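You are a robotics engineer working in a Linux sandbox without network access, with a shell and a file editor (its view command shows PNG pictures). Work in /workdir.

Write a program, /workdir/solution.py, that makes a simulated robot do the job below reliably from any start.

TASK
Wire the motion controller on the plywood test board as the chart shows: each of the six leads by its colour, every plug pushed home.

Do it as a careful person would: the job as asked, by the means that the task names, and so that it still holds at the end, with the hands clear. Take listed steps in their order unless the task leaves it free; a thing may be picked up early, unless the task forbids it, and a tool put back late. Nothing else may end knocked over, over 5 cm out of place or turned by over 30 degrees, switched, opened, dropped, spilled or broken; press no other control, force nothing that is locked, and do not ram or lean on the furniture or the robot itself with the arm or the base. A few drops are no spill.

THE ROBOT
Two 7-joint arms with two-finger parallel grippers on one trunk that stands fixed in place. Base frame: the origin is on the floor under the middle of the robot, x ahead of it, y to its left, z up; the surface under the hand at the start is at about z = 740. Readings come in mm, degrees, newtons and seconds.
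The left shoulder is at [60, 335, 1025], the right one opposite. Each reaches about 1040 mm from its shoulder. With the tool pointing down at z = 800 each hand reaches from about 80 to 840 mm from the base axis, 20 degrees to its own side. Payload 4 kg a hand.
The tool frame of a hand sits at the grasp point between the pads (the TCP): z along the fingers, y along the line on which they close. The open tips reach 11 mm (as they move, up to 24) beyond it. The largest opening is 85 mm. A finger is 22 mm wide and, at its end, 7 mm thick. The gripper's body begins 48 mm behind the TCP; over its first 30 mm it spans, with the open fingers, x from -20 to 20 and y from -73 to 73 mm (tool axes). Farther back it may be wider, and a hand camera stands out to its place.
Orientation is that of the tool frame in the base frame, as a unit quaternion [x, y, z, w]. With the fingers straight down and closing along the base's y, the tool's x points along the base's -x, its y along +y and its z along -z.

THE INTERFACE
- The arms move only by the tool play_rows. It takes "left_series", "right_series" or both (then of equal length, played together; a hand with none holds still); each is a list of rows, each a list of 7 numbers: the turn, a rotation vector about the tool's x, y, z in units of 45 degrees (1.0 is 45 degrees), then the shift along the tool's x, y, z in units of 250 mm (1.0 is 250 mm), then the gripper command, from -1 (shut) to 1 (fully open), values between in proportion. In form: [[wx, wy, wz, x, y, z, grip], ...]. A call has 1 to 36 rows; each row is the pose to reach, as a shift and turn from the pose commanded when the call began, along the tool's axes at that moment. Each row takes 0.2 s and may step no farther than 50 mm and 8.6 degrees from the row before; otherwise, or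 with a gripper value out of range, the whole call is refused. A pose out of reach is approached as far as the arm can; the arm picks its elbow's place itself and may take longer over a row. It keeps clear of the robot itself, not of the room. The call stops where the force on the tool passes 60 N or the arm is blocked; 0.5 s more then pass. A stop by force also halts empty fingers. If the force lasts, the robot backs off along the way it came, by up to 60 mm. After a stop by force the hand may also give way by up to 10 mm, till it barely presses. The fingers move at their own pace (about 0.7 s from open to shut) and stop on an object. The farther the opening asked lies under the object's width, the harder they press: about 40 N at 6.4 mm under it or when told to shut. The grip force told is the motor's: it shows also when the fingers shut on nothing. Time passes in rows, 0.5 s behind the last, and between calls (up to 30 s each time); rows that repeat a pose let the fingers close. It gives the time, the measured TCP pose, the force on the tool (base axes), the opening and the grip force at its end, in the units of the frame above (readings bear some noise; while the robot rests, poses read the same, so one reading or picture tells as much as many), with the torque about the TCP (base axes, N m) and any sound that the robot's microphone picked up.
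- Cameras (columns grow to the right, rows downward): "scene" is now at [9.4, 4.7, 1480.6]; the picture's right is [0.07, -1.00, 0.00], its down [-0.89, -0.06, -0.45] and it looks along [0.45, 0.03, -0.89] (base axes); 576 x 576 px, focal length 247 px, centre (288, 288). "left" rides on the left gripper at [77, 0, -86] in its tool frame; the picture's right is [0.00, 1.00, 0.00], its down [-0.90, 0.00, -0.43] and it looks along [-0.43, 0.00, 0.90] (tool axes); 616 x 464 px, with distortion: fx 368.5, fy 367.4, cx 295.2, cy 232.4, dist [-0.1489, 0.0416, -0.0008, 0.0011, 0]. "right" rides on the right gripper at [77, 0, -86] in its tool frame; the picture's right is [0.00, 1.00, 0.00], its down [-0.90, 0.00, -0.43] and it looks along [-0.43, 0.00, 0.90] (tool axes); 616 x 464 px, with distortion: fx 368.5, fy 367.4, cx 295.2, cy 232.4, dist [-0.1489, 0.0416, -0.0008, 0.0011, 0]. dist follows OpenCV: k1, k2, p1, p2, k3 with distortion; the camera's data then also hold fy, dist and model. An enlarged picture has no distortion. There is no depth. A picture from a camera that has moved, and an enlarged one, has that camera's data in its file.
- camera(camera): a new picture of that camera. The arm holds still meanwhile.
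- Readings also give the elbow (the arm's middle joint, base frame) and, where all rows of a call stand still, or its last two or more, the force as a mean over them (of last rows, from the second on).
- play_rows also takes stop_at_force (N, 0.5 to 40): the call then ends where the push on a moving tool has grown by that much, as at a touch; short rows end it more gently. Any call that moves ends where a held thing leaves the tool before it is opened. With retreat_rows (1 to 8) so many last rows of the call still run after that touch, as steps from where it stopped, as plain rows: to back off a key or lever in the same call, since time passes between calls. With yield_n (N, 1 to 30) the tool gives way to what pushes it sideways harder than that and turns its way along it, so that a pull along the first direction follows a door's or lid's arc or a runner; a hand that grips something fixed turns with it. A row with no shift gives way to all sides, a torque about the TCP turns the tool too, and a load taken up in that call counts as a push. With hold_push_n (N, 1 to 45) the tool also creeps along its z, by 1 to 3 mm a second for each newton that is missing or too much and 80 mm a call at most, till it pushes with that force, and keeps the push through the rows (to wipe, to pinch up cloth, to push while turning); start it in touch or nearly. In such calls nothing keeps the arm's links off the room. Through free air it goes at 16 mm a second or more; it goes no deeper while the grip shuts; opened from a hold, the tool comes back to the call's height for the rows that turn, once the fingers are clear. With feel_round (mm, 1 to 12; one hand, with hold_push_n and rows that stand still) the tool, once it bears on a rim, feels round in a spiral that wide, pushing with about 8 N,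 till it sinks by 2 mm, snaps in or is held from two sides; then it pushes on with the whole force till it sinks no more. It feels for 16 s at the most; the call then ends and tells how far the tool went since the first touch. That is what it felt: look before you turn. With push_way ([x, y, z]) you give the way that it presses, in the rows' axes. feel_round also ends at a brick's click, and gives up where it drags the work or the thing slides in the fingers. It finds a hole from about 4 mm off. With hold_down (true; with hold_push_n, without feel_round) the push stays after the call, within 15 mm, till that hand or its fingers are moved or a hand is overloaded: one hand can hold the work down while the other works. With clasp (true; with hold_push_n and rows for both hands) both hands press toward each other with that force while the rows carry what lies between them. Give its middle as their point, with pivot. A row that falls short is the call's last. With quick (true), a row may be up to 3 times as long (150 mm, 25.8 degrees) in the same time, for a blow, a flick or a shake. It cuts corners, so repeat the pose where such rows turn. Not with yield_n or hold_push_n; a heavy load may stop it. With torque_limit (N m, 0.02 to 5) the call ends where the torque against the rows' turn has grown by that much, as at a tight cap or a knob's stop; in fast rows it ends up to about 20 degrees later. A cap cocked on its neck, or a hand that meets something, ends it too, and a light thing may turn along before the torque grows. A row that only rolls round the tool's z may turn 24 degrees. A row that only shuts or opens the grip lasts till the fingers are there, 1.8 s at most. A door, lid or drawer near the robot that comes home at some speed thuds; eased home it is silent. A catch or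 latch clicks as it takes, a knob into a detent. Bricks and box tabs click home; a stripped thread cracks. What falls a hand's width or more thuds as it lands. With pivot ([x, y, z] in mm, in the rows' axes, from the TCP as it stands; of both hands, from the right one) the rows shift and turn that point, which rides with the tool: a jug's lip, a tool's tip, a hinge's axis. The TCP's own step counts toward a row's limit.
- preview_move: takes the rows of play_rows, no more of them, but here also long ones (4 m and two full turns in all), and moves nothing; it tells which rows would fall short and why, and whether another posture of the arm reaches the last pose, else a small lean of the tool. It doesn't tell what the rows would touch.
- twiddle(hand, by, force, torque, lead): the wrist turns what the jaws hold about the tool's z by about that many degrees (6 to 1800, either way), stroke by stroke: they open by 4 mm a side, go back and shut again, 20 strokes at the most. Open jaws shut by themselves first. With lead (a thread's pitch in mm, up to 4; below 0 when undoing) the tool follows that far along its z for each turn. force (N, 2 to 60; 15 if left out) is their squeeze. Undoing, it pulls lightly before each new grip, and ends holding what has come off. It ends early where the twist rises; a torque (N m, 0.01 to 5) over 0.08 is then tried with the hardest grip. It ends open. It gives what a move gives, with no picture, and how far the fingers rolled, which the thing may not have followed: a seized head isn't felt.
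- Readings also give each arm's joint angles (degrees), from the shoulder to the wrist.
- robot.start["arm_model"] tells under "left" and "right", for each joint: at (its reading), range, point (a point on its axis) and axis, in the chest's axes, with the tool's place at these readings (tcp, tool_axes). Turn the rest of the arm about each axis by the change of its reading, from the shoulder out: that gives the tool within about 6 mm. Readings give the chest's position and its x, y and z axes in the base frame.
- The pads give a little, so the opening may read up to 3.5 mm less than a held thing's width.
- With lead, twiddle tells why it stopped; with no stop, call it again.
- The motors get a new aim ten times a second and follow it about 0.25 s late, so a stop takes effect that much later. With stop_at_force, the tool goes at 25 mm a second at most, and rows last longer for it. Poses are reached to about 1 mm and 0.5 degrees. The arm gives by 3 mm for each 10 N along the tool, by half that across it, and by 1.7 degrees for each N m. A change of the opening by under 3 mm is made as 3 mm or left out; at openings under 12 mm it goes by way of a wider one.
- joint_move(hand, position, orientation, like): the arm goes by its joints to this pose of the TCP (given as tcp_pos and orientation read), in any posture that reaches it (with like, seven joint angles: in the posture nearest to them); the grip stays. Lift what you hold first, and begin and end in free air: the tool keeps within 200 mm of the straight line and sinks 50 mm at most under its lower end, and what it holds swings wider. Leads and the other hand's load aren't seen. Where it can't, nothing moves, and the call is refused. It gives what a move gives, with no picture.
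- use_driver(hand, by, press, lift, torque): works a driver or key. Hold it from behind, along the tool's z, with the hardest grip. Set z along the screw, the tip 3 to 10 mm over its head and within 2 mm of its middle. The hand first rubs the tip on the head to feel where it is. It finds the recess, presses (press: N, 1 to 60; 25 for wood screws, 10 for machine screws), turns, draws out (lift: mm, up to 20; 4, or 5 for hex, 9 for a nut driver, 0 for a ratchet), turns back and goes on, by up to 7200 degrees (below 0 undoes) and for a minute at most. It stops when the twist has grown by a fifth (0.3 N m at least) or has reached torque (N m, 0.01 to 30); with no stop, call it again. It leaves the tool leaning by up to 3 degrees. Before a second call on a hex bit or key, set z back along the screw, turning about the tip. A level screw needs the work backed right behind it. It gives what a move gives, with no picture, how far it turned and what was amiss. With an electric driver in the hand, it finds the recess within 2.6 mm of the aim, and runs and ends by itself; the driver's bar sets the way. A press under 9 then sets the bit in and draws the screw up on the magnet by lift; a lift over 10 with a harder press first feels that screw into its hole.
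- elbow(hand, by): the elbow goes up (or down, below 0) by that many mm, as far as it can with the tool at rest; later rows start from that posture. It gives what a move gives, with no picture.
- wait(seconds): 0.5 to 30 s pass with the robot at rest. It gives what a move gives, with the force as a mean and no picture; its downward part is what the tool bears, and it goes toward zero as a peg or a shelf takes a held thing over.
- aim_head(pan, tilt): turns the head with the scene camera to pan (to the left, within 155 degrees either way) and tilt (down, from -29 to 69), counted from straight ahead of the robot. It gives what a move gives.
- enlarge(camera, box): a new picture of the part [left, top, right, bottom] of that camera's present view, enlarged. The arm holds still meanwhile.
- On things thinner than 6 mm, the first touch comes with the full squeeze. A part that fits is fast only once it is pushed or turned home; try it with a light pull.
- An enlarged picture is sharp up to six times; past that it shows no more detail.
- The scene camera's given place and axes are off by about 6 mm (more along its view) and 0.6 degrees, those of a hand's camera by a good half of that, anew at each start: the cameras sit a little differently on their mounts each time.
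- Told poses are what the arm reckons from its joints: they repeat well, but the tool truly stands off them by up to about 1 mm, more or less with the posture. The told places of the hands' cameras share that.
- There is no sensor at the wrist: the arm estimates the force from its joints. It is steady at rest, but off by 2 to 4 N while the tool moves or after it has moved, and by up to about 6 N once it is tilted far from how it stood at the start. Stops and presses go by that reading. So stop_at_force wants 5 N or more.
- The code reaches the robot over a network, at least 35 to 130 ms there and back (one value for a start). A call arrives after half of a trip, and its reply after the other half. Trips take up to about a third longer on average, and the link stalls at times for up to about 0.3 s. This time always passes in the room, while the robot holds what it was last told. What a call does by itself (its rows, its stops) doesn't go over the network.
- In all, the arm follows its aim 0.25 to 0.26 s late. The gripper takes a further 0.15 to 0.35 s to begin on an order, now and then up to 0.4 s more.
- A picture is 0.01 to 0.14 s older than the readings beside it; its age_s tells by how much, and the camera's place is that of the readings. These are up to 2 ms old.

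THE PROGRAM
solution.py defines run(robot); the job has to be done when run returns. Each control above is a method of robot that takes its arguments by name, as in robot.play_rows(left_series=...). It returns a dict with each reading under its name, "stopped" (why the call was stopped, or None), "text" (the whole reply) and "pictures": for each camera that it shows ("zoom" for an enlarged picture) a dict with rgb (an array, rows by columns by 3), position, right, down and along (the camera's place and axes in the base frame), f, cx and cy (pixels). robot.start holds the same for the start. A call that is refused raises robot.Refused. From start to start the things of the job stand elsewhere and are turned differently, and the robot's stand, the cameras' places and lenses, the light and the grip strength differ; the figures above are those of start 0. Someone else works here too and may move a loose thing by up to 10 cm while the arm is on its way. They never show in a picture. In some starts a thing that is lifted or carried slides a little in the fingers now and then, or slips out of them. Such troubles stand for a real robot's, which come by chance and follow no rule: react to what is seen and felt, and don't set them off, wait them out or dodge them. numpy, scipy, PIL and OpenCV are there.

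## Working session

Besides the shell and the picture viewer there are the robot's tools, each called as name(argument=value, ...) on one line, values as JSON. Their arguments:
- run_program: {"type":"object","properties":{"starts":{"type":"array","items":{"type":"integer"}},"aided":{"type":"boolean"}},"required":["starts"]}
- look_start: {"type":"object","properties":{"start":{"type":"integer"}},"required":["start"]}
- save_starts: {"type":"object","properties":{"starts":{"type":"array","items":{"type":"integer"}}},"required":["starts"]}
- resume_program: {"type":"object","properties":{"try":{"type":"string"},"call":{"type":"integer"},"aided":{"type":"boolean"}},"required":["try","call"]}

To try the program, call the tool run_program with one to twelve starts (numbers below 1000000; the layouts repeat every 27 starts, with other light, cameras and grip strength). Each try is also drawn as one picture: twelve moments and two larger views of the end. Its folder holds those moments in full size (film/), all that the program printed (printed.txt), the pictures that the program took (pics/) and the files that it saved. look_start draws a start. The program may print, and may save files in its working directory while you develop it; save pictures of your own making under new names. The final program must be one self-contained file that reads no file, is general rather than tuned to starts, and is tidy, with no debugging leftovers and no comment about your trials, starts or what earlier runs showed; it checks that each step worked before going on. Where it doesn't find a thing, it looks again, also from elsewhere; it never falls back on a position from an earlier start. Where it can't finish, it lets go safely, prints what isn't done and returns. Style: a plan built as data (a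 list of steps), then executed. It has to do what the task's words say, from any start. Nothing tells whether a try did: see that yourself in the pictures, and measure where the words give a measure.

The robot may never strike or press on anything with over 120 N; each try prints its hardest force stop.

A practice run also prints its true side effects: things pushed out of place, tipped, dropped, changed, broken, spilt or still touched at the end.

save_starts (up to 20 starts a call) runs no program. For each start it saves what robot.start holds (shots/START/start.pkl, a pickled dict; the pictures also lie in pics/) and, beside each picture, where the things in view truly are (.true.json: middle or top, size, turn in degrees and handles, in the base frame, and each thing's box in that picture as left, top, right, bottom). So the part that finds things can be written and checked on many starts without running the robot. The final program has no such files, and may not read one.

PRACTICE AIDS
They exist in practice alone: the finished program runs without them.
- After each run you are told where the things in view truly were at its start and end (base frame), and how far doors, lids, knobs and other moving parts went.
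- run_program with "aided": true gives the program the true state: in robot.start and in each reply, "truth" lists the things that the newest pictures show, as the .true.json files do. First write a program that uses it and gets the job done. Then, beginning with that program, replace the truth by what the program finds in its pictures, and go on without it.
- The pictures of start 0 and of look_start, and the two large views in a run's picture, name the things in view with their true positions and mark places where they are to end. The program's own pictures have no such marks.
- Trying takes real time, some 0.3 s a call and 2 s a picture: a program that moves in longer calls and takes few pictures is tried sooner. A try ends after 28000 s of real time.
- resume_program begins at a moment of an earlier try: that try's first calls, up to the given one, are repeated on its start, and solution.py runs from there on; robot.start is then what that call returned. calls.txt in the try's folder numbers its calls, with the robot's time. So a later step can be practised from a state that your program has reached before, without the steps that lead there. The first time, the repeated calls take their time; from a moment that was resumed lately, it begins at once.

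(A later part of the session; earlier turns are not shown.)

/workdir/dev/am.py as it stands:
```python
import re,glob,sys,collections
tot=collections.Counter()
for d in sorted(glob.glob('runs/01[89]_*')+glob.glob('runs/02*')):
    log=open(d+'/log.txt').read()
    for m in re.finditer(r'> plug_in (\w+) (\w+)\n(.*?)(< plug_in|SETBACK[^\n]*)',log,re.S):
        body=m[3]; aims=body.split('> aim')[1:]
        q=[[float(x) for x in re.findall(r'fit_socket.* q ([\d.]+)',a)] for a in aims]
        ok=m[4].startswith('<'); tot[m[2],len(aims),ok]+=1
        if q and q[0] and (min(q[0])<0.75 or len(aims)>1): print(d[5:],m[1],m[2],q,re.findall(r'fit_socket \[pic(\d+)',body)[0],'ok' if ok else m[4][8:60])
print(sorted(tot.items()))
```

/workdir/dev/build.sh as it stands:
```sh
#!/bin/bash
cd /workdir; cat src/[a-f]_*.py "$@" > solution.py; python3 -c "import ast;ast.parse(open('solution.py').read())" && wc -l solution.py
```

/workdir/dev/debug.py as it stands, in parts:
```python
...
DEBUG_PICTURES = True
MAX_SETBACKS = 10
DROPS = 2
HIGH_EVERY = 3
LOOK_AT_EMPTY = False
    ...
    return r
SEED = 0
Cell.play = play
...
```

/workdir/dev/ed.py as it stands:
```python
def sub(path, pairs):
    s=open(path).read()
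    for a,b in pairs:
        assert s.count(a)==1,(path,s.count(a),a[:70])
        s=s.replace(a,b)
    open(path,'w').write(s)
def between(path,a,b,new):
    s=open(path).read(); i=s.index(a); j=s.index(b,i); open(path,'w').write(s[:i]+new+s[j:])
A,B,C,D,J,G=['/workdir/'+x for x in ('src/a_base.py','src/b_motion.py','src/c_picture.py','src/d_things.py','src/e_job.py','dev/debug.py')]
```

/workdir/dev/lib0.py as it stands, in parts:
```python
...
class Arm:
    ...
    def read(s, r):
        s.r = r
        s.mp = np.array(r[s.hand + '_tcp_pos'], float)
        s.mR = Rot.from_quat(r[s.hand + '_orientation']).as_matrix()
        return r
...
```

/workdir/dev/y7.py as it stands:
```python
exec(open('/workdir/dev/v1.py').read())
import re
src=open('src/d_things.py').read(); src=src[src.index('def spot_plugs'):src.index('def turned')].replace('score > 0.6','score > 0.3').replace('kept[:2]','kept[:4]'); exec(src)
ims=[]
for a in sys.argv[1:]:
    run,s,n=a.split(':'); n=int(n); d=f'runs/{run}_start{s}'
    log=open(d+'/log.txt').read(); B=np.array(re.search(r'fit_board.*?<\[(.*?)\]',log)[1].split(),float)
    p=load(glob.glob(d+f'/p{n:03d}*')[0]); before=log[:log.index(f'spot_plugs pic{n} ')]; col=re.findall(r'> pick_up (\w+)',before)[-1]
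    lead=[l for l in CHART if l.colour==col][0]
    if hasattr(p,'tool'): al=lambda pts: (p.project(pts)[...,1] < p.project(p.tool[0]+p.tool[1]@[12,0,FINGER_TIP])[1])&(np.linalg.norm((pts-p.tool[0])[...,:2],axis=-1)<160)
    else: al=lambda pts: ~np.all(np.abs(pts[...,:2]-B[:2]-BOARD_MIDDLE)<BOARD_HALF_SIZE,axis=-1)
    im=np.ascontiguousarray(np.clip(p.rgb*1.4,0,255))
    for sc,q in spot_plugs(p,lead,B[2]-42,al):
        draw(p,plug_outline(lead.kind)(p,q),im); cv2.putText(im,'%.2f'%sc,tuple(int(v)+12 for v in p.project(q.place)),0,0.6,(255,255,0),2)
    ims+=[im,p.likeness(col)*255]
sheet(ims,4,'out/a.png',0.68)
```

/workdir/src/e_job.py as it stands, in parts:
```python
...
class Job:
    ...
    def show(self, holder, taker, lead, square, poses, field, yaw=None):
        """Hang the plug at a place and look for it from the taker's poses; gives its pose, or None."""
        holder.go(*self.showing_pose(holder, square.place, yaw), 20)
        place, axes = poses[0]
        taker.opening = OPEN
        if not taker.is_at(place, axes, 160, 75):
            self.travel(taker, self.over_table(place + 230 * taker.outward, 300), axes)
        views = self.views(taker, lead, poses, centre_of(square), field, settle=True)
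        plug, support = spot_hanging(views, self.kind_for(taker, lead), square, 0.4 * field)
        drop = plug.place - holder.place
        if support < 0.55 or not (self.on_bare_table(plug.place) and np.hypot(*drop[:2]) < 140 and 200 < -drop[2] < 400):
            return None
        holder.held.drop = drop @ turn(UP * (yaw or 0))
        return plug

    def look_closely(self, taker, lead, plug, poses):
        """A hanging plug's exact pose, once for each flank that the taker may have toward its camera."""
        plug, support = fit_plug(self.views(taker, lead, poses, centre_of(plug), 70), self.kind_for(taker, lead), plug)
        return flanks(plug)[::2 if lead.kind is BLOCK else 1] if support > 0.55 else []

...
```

```bash
cd /workdir; sed -i "s#runs/01\[89\]_\*#runs/018_*#" dev/am.py; python3 dev/am.py | tail -n +12
```

```text
020_start14 green left [[0.73, 0.48]] 218 ok
020_start15 green left [[0.96, 0.69]] 127 ok
020_start20 green left [[0.88, 0.73]] 147 ok
020_start20 red left [[1.0, 1.0], [1.0, 1.0]] 183 ok
020_start24 yellow right [[1.0, 0.71], [1.0, 1.0], [1.0, 1.0]] 87 in plug_in the yellow plug does not go into LIMIT | 
020_start24 blue left [[1.0, 0.69]] 235 ok
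020_start25 green left [[0.81, 0.52]] 121 ok
020_start26 yellow left [[1.0, 0.5]] 96 ok
020_start26 green left [[1.0, 0.79], [1.0, 0.69], [1.0, 1.0]] 156 in plug_in the green plug does not go into Y MOTOR |
020_start9 yellow right [[1.0, 0.65]] 70 ok
020_start9 red left [[0.23, 0.5, 1.0]] 374 ok
021_start10 yellow right [[1.0, 0.98], [1.0, 0.98]] 201 ok
021_start26 yellow left [[1.0, 0.94], [1.0, 1.0], [1.0, 0.9]] 129 in plug_in the yellow plug does not go into SENSOR |
021_start9 white left [[1.0, 0.96], [1.0, 0.98], [1.0, 0.75]] 32 in plug_in the white plug does not go into PLATE | l
022_start10 yellow left [[1.0, 0.92], [1.0, 1.0]] 102 ok
022_start10 yellow right [[1.0, 0.69]] 113 in aim the plug has slid out too far in the right ha
022_start10 green left [[0.65, 0.56], [0.69, 0.5], [0.69, 0.48]] 236 in plug_in the green plug does not go into Y MOTOR |
022_start10 green left [[0.69, 0.67]] 266 ok
022_start14 black right [[0.83, 0.75], [1.0, 0.88]] 166 ok
022_start26 yellow left [[1.0, 0.5]] 75 ok
022_start9 black right [[1.0, 0.73]] 111 ok
022_start9 green right [[1.0, 0.73]] 185 ok
[(('left', 1, False), 7), (('left', 1, True), 149), (('left', 2, True), 2), (('left', 3, False), 4), (('right', 1, False), 3), (('right', 1, True), 142), (('right', 2, True), 2), (('right', 3, False), 2)]
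```

```bash
cd /workdir; cat > /tmp/e4.py <<'EOF'
exec(open('/workdir/dev/ed.py').read())
sub(J,[("if support < 0.55 or not","if support < 0.4 or not"),("1] if support > 0.55 else []","1] if support > 0.4 else []")])
sub(G,[("MAX_SETBACKS = 10","MAX_SETBACKS = 12"),("DROPS = 2","DROPS = 3"),("HIGH_EVERY = 3","HIGH_EVERY = 0"),("SEED = 0","SEED = 1")])
EOF
python3 /tmp/e4.py; dev/build.sh dev/debug.py; cp -r src src_v7
```

```text
1682 solution.py
```

run_program(starts=[16,17,18,21,23,31,32,34,40,46], aided=true)

```text
start 16: the program ran to its end; ended at 1408 s after 820 calls; force stops 0; side effects: none; picture: runs/023_start16/film.png
truly, at the start (base frame, mm): red lead middle [693.0, -234.0, 743.0]; red plug middle [666.0, -133.0, 747.0], turned -83.0 degrees; red plug middle [706.0, -130.0, 747.0], turned -76.0 degrees; green lead middle [804.0, 490.0, 743.0]; green plug middle [741.0, 406.0, 747.0], turned -110.0 degrees; green plug middle [777.0, 389.0, 747.0], turned -108.0 degrees; blue lead middle [457.0, -198.0, 743.0]; blue plug middle [482.0, -96.0, 747.0], turned -111.0 degrees; blue plug middle [519.0, -113.0, 747.0], turned -105.0 degrees; yellow lead middle [546.0, 425.0, 743.0]; yellow plug middle [492.0, 334.0, 746.0], turned -105.0 degrees; yellow plug middle [530.0, 321.0, 746.0], turned -96.0 degrees; white lead middle [756.0, -232.0, 743.0]; white plug middle [739.0, -129.0, 746.0], turned -91.0 degrees; white plug middle [779.0, -130.0, 746.0], turned -75.0 degrees; black lead middle [685.0, 477.0, 743.0]
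truly, at the end (base frame, mm): red lead middle [647.0, 233.0, 886.0]; red plug middle [610.0, 230.0, 793.0], turned 89.0 degrees; red plug middle [719.0, 212.0, 824.0], turned -90.0 degrees; green lead middle [645.0, 123.0, 879.0]; green plug middle [719.0, 154.0, 825.0], turned 90.0 degrees; green plug middle [610.0, 186.0, 796.0], turned -90.0 degrees; blue lead middle [642.0, 227.0, 884.0]; blue plug middle [610.0, 146.0, 793.0], turned 89.0 degrees; blue plug middle [720.0, 271.0, 823.0], turned -90.0 degrees; yellow lead middle [630.0, 65.0, 813.0]; yellow plug middle [610.0, 104.0, 793.0], turned -92.0 degrees; yellow plug middle [718.0, 33.0, 791.0], turned 119.0 degrees; white lead middle [657.0, -14.0, 801.0]; white plug middle [610.0, 62.0, 793.0], turned 88.0 degrees; white plug middle [714.0, -23.0, 785.0], turned -62.0 degrees; black lead middle [685.0, 46.0, 879.0]
Setback with the white lead from PROBE to PLATE: test drop.
Setback with the red lead from X to X MOTOR: test drop.
Setback with the blue lead from Z to Z MOTOR: test drop.

start 17: the program ran to its end; ended at 1302 s after 760 calls; force stops 0; side effects: none; picture: runs/023_start17/film.png
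truly, at the start (base frame, mm): red lead middle [660.0, -300.0, 743.0]; red plug middle [638.0, -197.0, 747.0], turned -85.0 degrees; red plug middle [678.0, -196.0, 747.0], turned -78.0 degrees; green lead middle [805.0, 405.0, 743.0]; green plug middle [727.0, 335.0, 747.0], turned -121.0 degrees; green plug middle [759.0, 311.0, 747.0], turned -119.0 degrees; blue lead middle [538.0, -214.0, 743.0]; blue plug middle [479.0, -128.0, 747.0], turned -63.0 degrees; blue plug middle [515.0, -112.0, 747.0], turned -56.0 degrees; yellow lead middle [491.0, 243.0, 743.0]; yellow plug middle [474.0, 139.0, 746.0], turned -84.0 degrees; yellow plug middle [514.0, 140.0, 746.0], turned -74.0 degrees; white lead middle [756.0, -373.0, 743.0]; white plug middle [711.0, -279.0, 746.0], turned -75.0 degrees; white plug middle [750.0, -269.0, 746.0], turned -59.0 degrees; black lead middle [685.0, 413.0, 743.0]
truly, at the end (base frame, mm): red lead middle [671.0, 69.0, 842.0]; red plug middle [610.0, 130.0, 793.0], turned 90.0 degrees; red plug middle [720.0, 113.0, 823.0], turned -90.0 degrees; green lead middle [656.0, 37.0, 867.0]; green plug middle [720.0, 54.0, 825.0], turned 90.0 degrees; green plug middle [610.0, 88.0, 793.0], turned -91.0 degrees; blue lead middle [681.0, 75.0, 832.0]; blue plug middle [610.0, 46.0, 793.0], turned 90.0 degrees; blue plug middle [720.0, 171.0, 823.0], turned -90.0 degrees; yellow lead middle [695.0, 11.0, 828.0]; yellow plug middle [718.0, -67.0, 791.0], turned -151.0 degrees; yellow plug middle [610.0, 4.0, 793.0], turned 180.0 degrees; white lead middle [658.0, -116.0, 798.0]; white plug middle [610.0, -38.0, 793.0], turned 89.0 degrees; white plug middle [714.0, -123.0, 785.0], turned -63.0 degrees; black lead middle [618.0, -16.0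, 835.0]
Setback with the yellow lead from LIMIT to SENSOR: test drop.
Setback with the yellow lead from LIMIT to SENSOR: test drop.
Setback with the green lead from Y to Y MOTOR: test drop.

start 18: the program ran to its end; ended at 1341 s after 800 calls; force stops 0; side effects: none; picture: runs/023_start18/film.png
truly, at the start (base frame, mm): red lead middle [628.0, -285.0, 743.0]; red plug middle [644.0, -181.0, 747.0], turned -106.0 degrees; red plug middle [681.0, -195.0, 747.0], turned -99.0 degrees; green lead middle [776.0, 399.0, 743.0]; green plug middle [727.0, 306.0, 747.0], turned -101.0 degrees; green plug middle [765.0, 295.0, 747.0], turned -99.0 degrees; blue lead middle [495.0, -240.0, 743.0]; blue plug middle [462.0, -140.0, 747.0], turned -79.0 degrees; blue plug middle [502.0, -135.0, 747.0], turned -73.0 degrees; yellow lead middle [534.0, 405.0, 743.0]; yellow plug middle [464.0, 326.0, 746.0], turned -116.0 degrees; yellow plug middle [499.0, 305.0, 746.0], turned -107.0 degrees; white lead middle [696.0, -268.0, 743.0]; white plug middle [730.0, -168.0, 746.0], turned -119.0 degrees; white plug middle [765.0, -188.0, 746.0], turned -103.0 degrees; black lead middle [658.0, 438.0, 743.0]
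truly, at the end (base frame, mm): red lead middle [675.0, 120.0, 836.0]; red plug middle [609.0, 180.0, 793.0], turned 90.0 degrees; red plug middle [720.0, 163.0, 823.0], turned -90.0 degrees; green lead middle [665.0, 124.0, 889.0]; green plug middle [720.0, 105.0, 823.0], turned 90.0 degrees; green plug middle [610.0, 138.0, 793.0], turned -90.0 degrees; blue lead middle [703.0, 123.0, 848.0]; blue plug middle [610.0, 96.0, 793.0], turned 90.0 degrees; blue plug middle [720.0, 221.0, 823.0], turned -90.0 degrees; yellow lead middle [692.0, 70.0, 818.0]; yellow plug middle [718.0, -17.0, 791.0], turned 119.0 degrees; yellow plug middle [610.0, 54.0, 793.0], turned -91.0 degrees; white lead middle [676.0, -14.0, 800.0]; white plug middle [714.0, -73.0, 785.0], turned -62.0 degrees; white plug middle [610.0, 12.0, 793.0], turned 0.0 degrees; black lead middle [680.0, 5.0, 883.0]
Setback with the white lead from PROBE to PLATE: stopped in row 6 (right hand): the held thing left the tool; the commanded pose is now the measured one.
Setback with the white lead from PROBE to PLATE: test drop.
Setback with the white lead from PROBE to PLATE: test drop.
Setback with the white lead from PROBE to PLATE: test drop.
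Setback with the white lead from PROBE to PLATE: stopped in row 6 (right hand): the held thing left the tool; the commanded pose is now the measured one.
Setback with the green lead from Y to Y MOTOR: stopped in row 8 (left hand): the held thing left the tool; the commanded pose is now the measured one.

start 21: the program ran to its end; ended at 1916 s after 995 calls; force stops 0; side effects: none; picture: runs/023_start21/film.png
truly, at the start (base frame, mm): red lead middle [575.0, -306.0, 743.0]; red plug middle [594.0, -202.0, 747.0], turned -108.0 degrees; red plug middle [631.0, -217.0, 747.0], turned -101.0 degrees; green lead middle [697.0, 407.0, 743.0]; green plug middle [703.0, 303.0, 747.0], turned -70.0 degrees; green plug middle [742.0, 313.0, 747.0], turned -67.0 degrees; blue lead middle [327.0, -145.0, 743.0]; blue plug middle [376.0, -53.0, 747.0], turned -126.0 degrees; blue plug middle [407.0, -78.0, 747.0], turned -119.0 degrees; yellow lead middle [369.0, 407.0, 743.0]; yellow plug middle [406.0, 309.0, 746.0], turned -54.0 degrees; yellow plug middle [440.0, 330.0, 746.0], turned -44.0 degrees; white lead middle [669.0, -256.0, 743.0]; white plug middle [681.0, -152.0, 746.0], turned -106.0 degrees; white plug middle [719.0, -164.0, 746.0], turned -91.0 degrees; black lead middle [606.0, 454.0, 743.0]
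truly, at the end (base frame, mm): red lead middle [628.0, 124.0, 829.0]; red plug middle [560.0, 180.0, 793.0], turned 89.0 degrees; red plug middle [670.0, 163.0, 823.0], turned -91.0 degrees; green lead middle [618.0, 143.0, 890.0]; green plug middle [670.0, 105.0, 823.0], turned 89.0 degrees; green plug middle [560.0, 138.0, 793.0], turned -91.0 degrees; blue lead middle [655.0, 125.0, 842.0]; blue plug middle [561.0, 96.0, 793.0], turned 90.0 degrees; blue plug middle [670.0, 221.0, 823.0], turned -91.0 degrees; yellow lead middle [622.0, -5.0, 801.0]; yellow plug middle [668.0, -17.0, 791.0], turned -150.0 degrees; yellow plug middle [560.0, 54.0, 793.0], turned 176.0 degrees; white lead middle [608.0, -67.0, 798.0]; white plug middle [560.0, 12.0, 793.0], turned 88.0 degrees; white plug middle [664.0, -73.0, 785.0], turned -61.0 degrees; black lead middle [476.0, 134.0, 766.0]
Setback with the yellow lead from LIMIT to SENSOR: test drop.
Setback with the yellow lead from LIMIT to SENSOR: the yellow plug does not go into LIMIT.
Setback with the black lead from POWER to SUPPLY: test drop.
Setback with the black lead from POWER to SUPPLY: the black plug does not go into SUPPLY.
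Setback with the black lead from POWER to SUPPLY: test drop.
Setback with the black lead from POWER to SUPPLY: the black plug does not hang so that it can be taken.
Setback with the black lead from POWER to SUPPLY: the black lead is not to be seen.
Setback with the black lead from POWER to SUPPLY: the black lead is not to be seen.
Setback with the black lead from POWER to SUPPLY: the black lead is not to be seen.
Setback with the black lead from POWER to SUPPLY: the black lead is not to be seen.
Setback with the blue lead from Z to Z MOTOR: the right hand fell short of [333.  73. 909.].
Setback with the black lead from POWER to SUPPLY: the black lead is not to be seen.
Setback with the black lead from POWER to SUPPLY: the black lead is not to be seen.
ABORTED

start 23: the program ran to its end; ended at 1177 s after 687 calls; force stops 0; side effects: none; picture: runs/023_start23/film.png
truly, at the start (base frame, mm): red lead middle [599.0, -209.0, 743.0]; red plug middle [614.0, -105.0, 747.0], turned -106.0 degrees; red plug middle [652.0, -118.0, 747.0], turned -99.0 degrees; green lead middle [753.0, 448.0, 743.0]; green plug middle [731.0, 346.0, 747.0], turned -85.0 degrees; green plug middle [771.0, 345.0, 747.0], turned -83.0 degrees; blue lead middle [448.0, -254.0, 743.0]; blue plug middle [446.0, -149.0, 747.0], turned -97.0 degrees; blue plug middle [486.0, -156.0, 747.0], turned -90.0 degrees; yellow lead middle [471.0, 490.0, 743.0]; yellow plug middle [488.0, 386.0, 746.0], turned -65.0 degrees; yellow plug middle [526.0, 400.0, 746.0], turned -56.0 degrees; white lead middle [703.0, -217.0, 743.0]; white plug middle [707.0, -112.0, 746.0], turned -102.0 degrees; white plug middle [746.0, -120.0, 746.0], turned -86.0 degrees; black lead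 middle [654.0, 456.0, 743.0]
truly, at the end (base frame, mm): red lead middle [607.0, 251.0, 884.0]; red plug middle [670.0, 213.0, 823.0], turned -91.0 degrees; red plug middle [561.0, 230.0, 793.0], turned 90.0 degrees; green lead middle [611.0, 142.0, 864.0]; green plug middle [670.0, 155.0, 823.0], turned 90.0 degrees; green plug middle [560.0, 188.0, 793.0], turned -90.0 degrees; blue lead middle [639.0, 169.0, 852.0]; blue plug middle [560.0, 146.0, 794.0], turned 89.0 degrees; blue plug middle [670.0, 271.0, 823.0], turned -91.0 degrees; yellow lead middle [580.0, 69.0, 812.0]; yellow plug middle [560.0, 104.0, 793.0], turned -91.0 degrees; yellow plug middle [668.0, 33.0, 791.0], turned 119.0 degrees; white lead middle [630.0, 49.0, 825.0]; white plug middle [664.0, -23.0, 785.0], turned -62.0 degrees; white plug middle [560.0, 62.0, 793.0], turned 90.0 degrees; black lead middle [575.0, 95.0, 827.0]
Setback with the white lead from PROBE to PLATE: test drop.
Setback with the white lead from PROBE to PLATE: test drop.
Setback with the green lead from Y to Y MOTOR: test drop.

start 31: the program ran to its end; ended at 1509 s after 843 calls; force stops 0; side effects: none; picture: runs/023_start31/film.png
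truly, at the start (base frame, mm): red lead middle [675.0, -235.0, 745.0]; red plug middle [608.0, -151.0, 748.0], turned -60.0 degrees; red plug middle [641.0, -140.0, 748.0], turned -58.0 degrees; green lead middle [639.0, 455.0, 743.0]; green plug middle [682.0, 360.0, 747.0], turned -37.0 degrees; green plug middle [715.0, 384.0, 747.0], turned -68.0 degrees; blue lead middle [474.0, -208.0, 743.0]; blue plug middle [518.0, -113.0, 747.0], turned -122.0 degrees; blue plug middle [550.0, -136.0, 747.0], turned -116.0 degrees; yellow lead middle [395.0, 374.0, 743.0]; yellow plug middle [377.0, 270.0, 746.0], turned -85.0 degrees; yellow plug middle [417.0, 271.0, 746.0], turned -75.0 degrees; white lead middle [641.0, -222.0, 743.0]; white plug middle [687.0, -126.0, 746.0], turned -75.0 degrees; white plug middle [719.0, -153.0, 746.0], turned 52.0 degrees; black lead middle [581.0, 506.0, 744.0]
truly, at the end (base frame, mm): red lead middle [605.0, 245.0, 886.0]; red plug middle [670.0, 213.0, 823.0], turned -90.0 degrees; red plug middle [560.0, 230.0, 793.0], turned 90.0 degrees; green lead middle [631.0, 218.0, 831.0]; green plug middle [670.0, 155.0, 823.0], turned 89.0 degrees; green plug middle [560.0, 188.0, 793.0], turned -90.0 degrees; blue lead middle [654.0, 177.0, 836.0]; blue plug middle [560.0, 146.0, 793.0], turned 90.0 degrees; blue plug middle [670.0, 271.0, 823.0], turned -90.0 degrees; yellow lead middle [643.0, 120.0, 825.0]; yellow plug middle [668.0, 33.0, 791.0], turned 120.0 degrees; yellow plug middle [560.0, 104.0, 793.0], turned -93.0 degrees; white lead middle [609.0, -15.0, 798.0]; white plug middle [560.0, 62.0, 793.0], turned 90.0 degrees; white plug middle [664.0, -23.0, 785.0], turned -60.0 degrees; black lead middle [638.0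, 41.0, 878.0]
Setback with the yellow lead from LIMIT to SENSOR: stopped in row 9 (left hand): the held thing left the tool; the commanded pose is now the measured one.
Setback with the black lead from POWER to SUPPLY: test drop.
Setback with the green lead from Y to Y MOTOR: test drop.
Setback with the red lead from X to X MOTOR: test drop.

start 32: the program ran to its end; ended at 1575 s after 931 calls; force stops 0; side effects: none; picture: runs/023_start32/film.png
truly, at the start (base frame, mm): red lead middle [650.0, -283.0, 744.0]; red plug middle [593.0, -197.0, 747.0], turned 6.0 degrees; red plug middle [619.0, -182.0, 748.0], turned -59.0 degrees; green lead middle [761.0, 384.0, 743.0]; green plug middle [777.0, 280.0, 747.0], turned -65.0 degrees; green plug middle [814.0, 294.0, 747.0], turned -62.0 degrees; blue lead middle [438.0, -245.0, 743.0]; blue plug middle [433.0, -140.0, 747.0], turned -95.0 degrees; blue plug middle [472.0, -146.0, 747.0], turned -88.0 degrees; yellow lead middle [407.0, 313.0, 743.0]; yellow plug middle [430.0, 210.0, 746.0], turned -62.0 degrees; yellow plug middle [466.0, 226.0, 746.0], turned -53.0 degrees; white lead middle [689.0, -257.0, 743.0]; white plug middle [670.0, -148.0, 746.0], turned -32.0 degrees; white plug middle [713.0, -161.0, 746.0], turned -90.0 degrees; black lead middle [598.0, 447.0, 743.0]
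truly, at the end (base frame, mm): red lead middle [622.0, 117.0, 836.0]; red plug middle [559.0, 180.0, 793.0], turned 90.0 degrees; red plug middle [670.0, 163.0, 823.0], turned -91.0 degrees; green lead middle [618.0, 128.0, 892.0]; green plug middle [670.0, 105.0, 823.0], turned 90.0 degrees; green plug middle [560.0, 138.0, 793.0], turned -91.0 degrees; blue lead middle [610.0, 168.0, 872.0]; blue plug middle [560.0, 96.0, 793.0], turned 90.0 degrees; blue plug middle [670.0, 222.0, 823.0], turned -90.0 degrees; yellow lead middle [643.0, 69.0, 818.0]; yellow plug middle [668.0, -17.0, 791.0], turned 119.0 degrees; yellow plug middle [560.0, 54.0, 793.0], turned -91.0 degrees; white lead middle [608.0, -66.0, 799.0]; white plug middle [560.0, 12.0, 793.0], turned 90.0 degrees; white plug middle [664.0, -73.0, 785.0], turned -61.0 degrees; black lead middle [630.0, 3.0, 882.0]
Setback with the red lead from X to X MOTOR: test drop.
Setback with the blue lead from Z to Z MOTOR: test drop.
Setback with the blue lead from Z to Z MOTOR: test drop.

start 34: the program ran to its end; ended at 1384 s after 798 calls; force stops 0; side effects: none; picture: runs/023_start34/film.png
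truly, at the start (base frame, mm): red lead middle [602.0, -329.0, 743.0]; red plug middle [586.0, -225.0, 747.0], turned -89.0 degrees; red plug middle [626.0, -227.0, 747.0], turned -82.0 degrees; green lead middle [666.0, 393.0, 744.0]; green plug middle [675.0, 288.0, 748.0], turned -73.0 degrees; green plug middle [715.0, 301.0, 747.0], turned 5.0 degrees; blue lead middle [416.0, -206.0, 743.0]; blue plug middle [403.0, -102.0, 747.0], turned -91.0 degrees; blue plug middle [443.0, -104.0, 747.0], turned -84.0 degrees; yellow lead middle [393.0, 374.0, 743.0]; yellow plug middle [433.0, 276.0, 746.0], turned -52.0 degrees; yellow plug middle [467.0, 298.0, 746.0], turned -43.0 degrees; white lead middle [819.0, -264.0, 743.0]; white plug middle [770.0, -171.0, 746.0], turned -72.0 degrees; white plug middle [808.0, -160.0, 746.0], turned -56.0 degrees; black lead middle [643.0, 355.0, 743.0]
truly, at the end (base frame, mm): red lead middle [612.0, 163.0, 869.0]; red plug middle [670.0, 113.0, 823.0], turned -90.0 degrees; red plug middle [560.0, 130.0, 793.0], turned 89.0 degrees; green lead middle [614.0, 78.0, 894.0]; green plug middle [670.0, 55.0, 823.0], turned 89.0 degrees; green plug middle [560.0, 88.0, 793.0], turned -91.0 degrees; blue lead middle [653.0, 78.0, 838.0]; blue plug middle [560.0, 46.0, 793.0], turned 89.0 degrees; blue plug middle [670.0, 171.0, 823.0], turned -90.0 degrees; yellow lead middle [588.0, -40.0, 805.0]; yellow plug middle [560.0, 4.0, 794.0], turned -90.0 degrees; yellow plug middle [668.0, -67.0, 791.0], turned 118.0 degrees; white lead middle [610.0, -114.0, 795.0]; white plug middle [560.0, -38.0, 793.0], turned 89.0 degrees; white plug middle [664.0, -123.0, 785.0], turned -61.0 degrees; black lead middle [569.0, -17.0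, 839.0]
Setback with the yellow lead from LIMIT to SENSOR: test drop.
Setback with the yellow lead from LIMIT to SENSOR: test drop.
Setback with the yellow lead from LIMIT to SENSOR: the left hand fell short of [411. 136. 868.].
Setback with the yellow lead from LIMIT to SENSOR: stopped in row 6 (right hand): the arm was blocked; the commanded pose is now the measured one.
Setback with the red lead from X to X MOTOR: test drop.

start 40: the program ran to its end; ended at 2659 s after 1402 calls; force stops 1, the hardest at 60 N; side effects: none; picture: runs/023_start40/film.png
truly, at the start (base frame, mm): red lead middle [640.0, -254.0, 743.0]; red plug middle [627.0, -150.0, 747.0], turned -90.0 degrees; red plug middle [667.0, -152.0, 747.0], turned -84.0 degrees; green lead middle [819.0, 429.0, 743.0]; green plug middle [801.0, 326.0, 747.0], turned -83.0 degrees; green plug middle [841.0, 327.0, 747.0], turned -81.0 degrees; blue lead middle [405.0, -210.0, 743.0]; blue plug middle [442.0, -111.0, 747.0], turned -118.0 degrees; blue plug middle [476.0, -132.0, 747.0], turned -111.0 degrees; yellow lead middle [602.0, 500.0, 745.0]; yellow plug middle [540.0, 414.0, 747.0], turned -114.0 degrees; yellow plug middle [580.0, 396.0, 747.0], turned -114.0 degrees; white lead middle [775.0, -243.0, 743.0]; white plug middle [731.0, -148.0, 746.0], turned -75.0 degrees; white plug middle [770.0, -138.0, 746.0], turned -59.0 degrees; black lead middle [615.0, 456.0, 743.0]
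truly, at the end (base frame, mm): red lead middle [677.0, 172.0, 831.0]; red plug middle [610.0, 230.0, 793.0], turned 90.0 degrees; red plug middle [720.0, 213.0, 823.0], turned -90.0 degrees; green lead middle [668.0, 186.0, 890.0]; green plug middle [720.0, 155.0, 823.0], turned 90.0 degrees; green plug middle [610.0, 188.0, 793.0], turned -90.0 degrees; blue lead middle [703.0, 175.0, 846.0]; blue plug middle [610.0, 146.0, 793.0], turned 90.0 degrees; blue plug middle [720.0, 271.0, 823.0], turned -90.0 degrees; yellow lead middle [680.0, 46.0, 858.0]; yellow plug middle [718.0, 33.0, 791.0], turned -60.0 degrees; yellow plug middle [610.0, 104.0, 793.0], turned -92.0 degrees; white lead middle [659.0, -16.0, 796.0]; white plug middle [610.0, 62.0, 793.0], turned 90.0 degrees; white plug middle [714.0, -23.0, 785.0], turned -62.0 degrees; black lead middle [680.0, 55.0, 883.0]
Setback with the yellow lead from LIMIT to SENSOR: test drop.
Setback with the yellow lead from LIMIT to SENSOR: the yellow plug does not hang so that it can be taken.
Setback with the yellow lead from LIMIT to SENSOR: test drop.
Setback with the yellow lead from LIMIT to SENSOR: the yellow plug does not go into LIMIT.
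Setback with the yellow lead from LIMIT to SENSOR: the right hand fell short of [430. 313. 783.].
Setback with the yellow lead from LIMIT to SENSOR: the yellow plug does not hang so that it can be taken.
Setback with the yellow lead from LIMIT to SENSOR: stopped in row 8 (left hand): the held thing left the tool; the commanded pose is now the measured one.
Setback with the yellow lead from LIMIT to SENSOR: the yellow plug does not go into LIMIT.

start 46: the program ran to its end; ended at 1963 s after 1099 calls; force stops 0; side effects: none; picture: runs/023_start46/film.png
truly, at the start (base frame, mm): red lead middle [612.0, -386.0, 743.0]; red plug middle [579.0, -287.0, 747.0], turned -65.0 degrees; red plug middle [618.0, -282.0, 747.0], turned -85.0 degrees; green lead middle [747.0, 356.0, 743.0]; green plug middle [695.0, 265.0, 747.0], turned -103.0 degrees; green plug middle [733.0, 253.0, 747.0], turned -100.0 degrees; blue lead middle [465.0, -356.0, 743.0]; blue plug middle [416.0, -263.0, 747.0], turned -70.0 degrees; blue plug middle [455.0, -252.0, 747.0], turned -63.0 degrees; yellow lead middle [485.0, 296.0, 743.0]; yellow plug middle [498.0, 191.0, 746.0], turned -68.0 degrees; yellow plug middle [536.0, 203.0, 746.0], turned -58.0 degrees; white lead middle [677.0, -404.0, 743.0]; white plug middle [676.0, -299.0, 746.0], turned -97.0 degrees; white plug middle [713.0, -306.0, 746.0], turned -92.0 degrees; black lead middle [598.0, 362.0, 743.0]
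truly, at the end (base frame, mm): red lead middle [616.0, 26.0, 834.0]; red plug middle [670.0, 63.0, 823.0], turned -91.0 degrees; red plug middle [560.0, 80.0, 793.0], turned -90.0 degrees; green lead middle [629.0, 78.0, 852.0]; green plug middle [670.0, 5.0, 823.0], turned 90.0 degrees; green plug middle [560.0, 38.0, 793.0], turned -90.0 degrees; blue lead middle [581.0, 76.0, 874.0]; blue plug middle [670.0, 121.0, 823.0], turned -91.0 degrees; blue plug middle [560.0, -4.0, 793.0], turned 90.0 degrees; yellow lead middle [485.0, 296.0, 743.0]; yellow plug middle [498.0, 191.0, 746.0], turned -68.0 degrees; yellow plug middle [536.0, 203.0, 746.0], turned -58.0 degrees; white lead middle [634.0, -112.0, 801.0]; white plug middle [560.0, -88.0, 793.0], turned -1.0 degrees; white plug middle [664.0, -173.0, 785.0], turned 30.0 degrees; black lead middle [633.0, -102.0, 881.0]
Setback with the white lead from PROBE to PLATE: the plug has slid in the right hand.
Setback with the white lead from PROBE to PLATE: test drop.
Setback with the yellow lead from LIMIT to SENSOR: the yellow lead is not to be seen.
Setback with the yellow lead from LIMIT to SENSOR: the yellow lead is not to be seen.
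Setback with the yellow lead from LIMIT to SENSOR: the yellow lead is not to be seen.
Setback with the yellow lead from LIMIT to SENSOR: the yellow lead is not to be seen.
Setback with the yellow lead from LIMIT to SENSOR: the yellow lead is not to be seen.
Setback with the yellow lead from LIMIT to SENSOR: the yellow lead is not to be seen.
Setback with the yellow lead from LIMIT to SENSOR: the yellow lead is not to be seen.
Setback with the yellow lead from LIMIT to SENSOR: the yellow lead is not to be seen.
Setback with the red lead from X to X MOTOR: test drop.
Setback with the red lead from X to X MOTOR: test drop.
Setback with the yellow lead from LIMIT to SENSOR: the yellow lead is not to be seen.
ABORTED
```

```bash
cd /workdir; grep -n "spot_plugs" runs/023_start46/log.txt | head -12 | cut -c1-200; N=$(awk '/> pick_up yellow/{f=1} f&&/spot_plugs/{print $3; exit}' runs/023_start46/log.txt | tr -d 'pic'); python3 dev/y7.py 023:46:$N 023:46:$((N+4))
```

```text
16:  53.7     spot_plugs pic5 -> []
17:  53.7     spot_plugs pic6 -> [[0.88228303 <[ 688.4 -278.1  744.3] z[ 6. 57.  0.] x[-57.   6.   0.]>] [0.84827685 <[ 727.  -286.1  744.3] z[18. 54.  0.] x[-54.  18.   0.]>]]
19:  58.2     spot_plugs pic7 -> [[0.9610267 <[ 715.  -296.6  744.3] z[18. 54.  0.] x[-54.  18.   0.]>] [0.96071166 <[ 674.9 -287.1  744.3] z[ 6. 57.  0.] x[-57.   6.   0.]>]]
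173: 648.0     spot_plugs pic104 -> []
174: 648.0     spot_plugs pic105 -> []
175: 648.0     spot_plugs pic106 -> []
176: 648.0     spot_plugs pic107 -> []
177: 648.0     spot_plugs pic108 -> []
178: 648.0     spot_plugs pic109 -> []
179: 648.0     spot_plugs pic110 -> [[0.6823952 <[ 736.  -175.9  744.3] z[ 18. -54.   0.] x[54. 18. -0.]>]]
190: 648.0     spot_plugs pic113 -> []
191: 648.0     spot_plugs pic114 -> []
```

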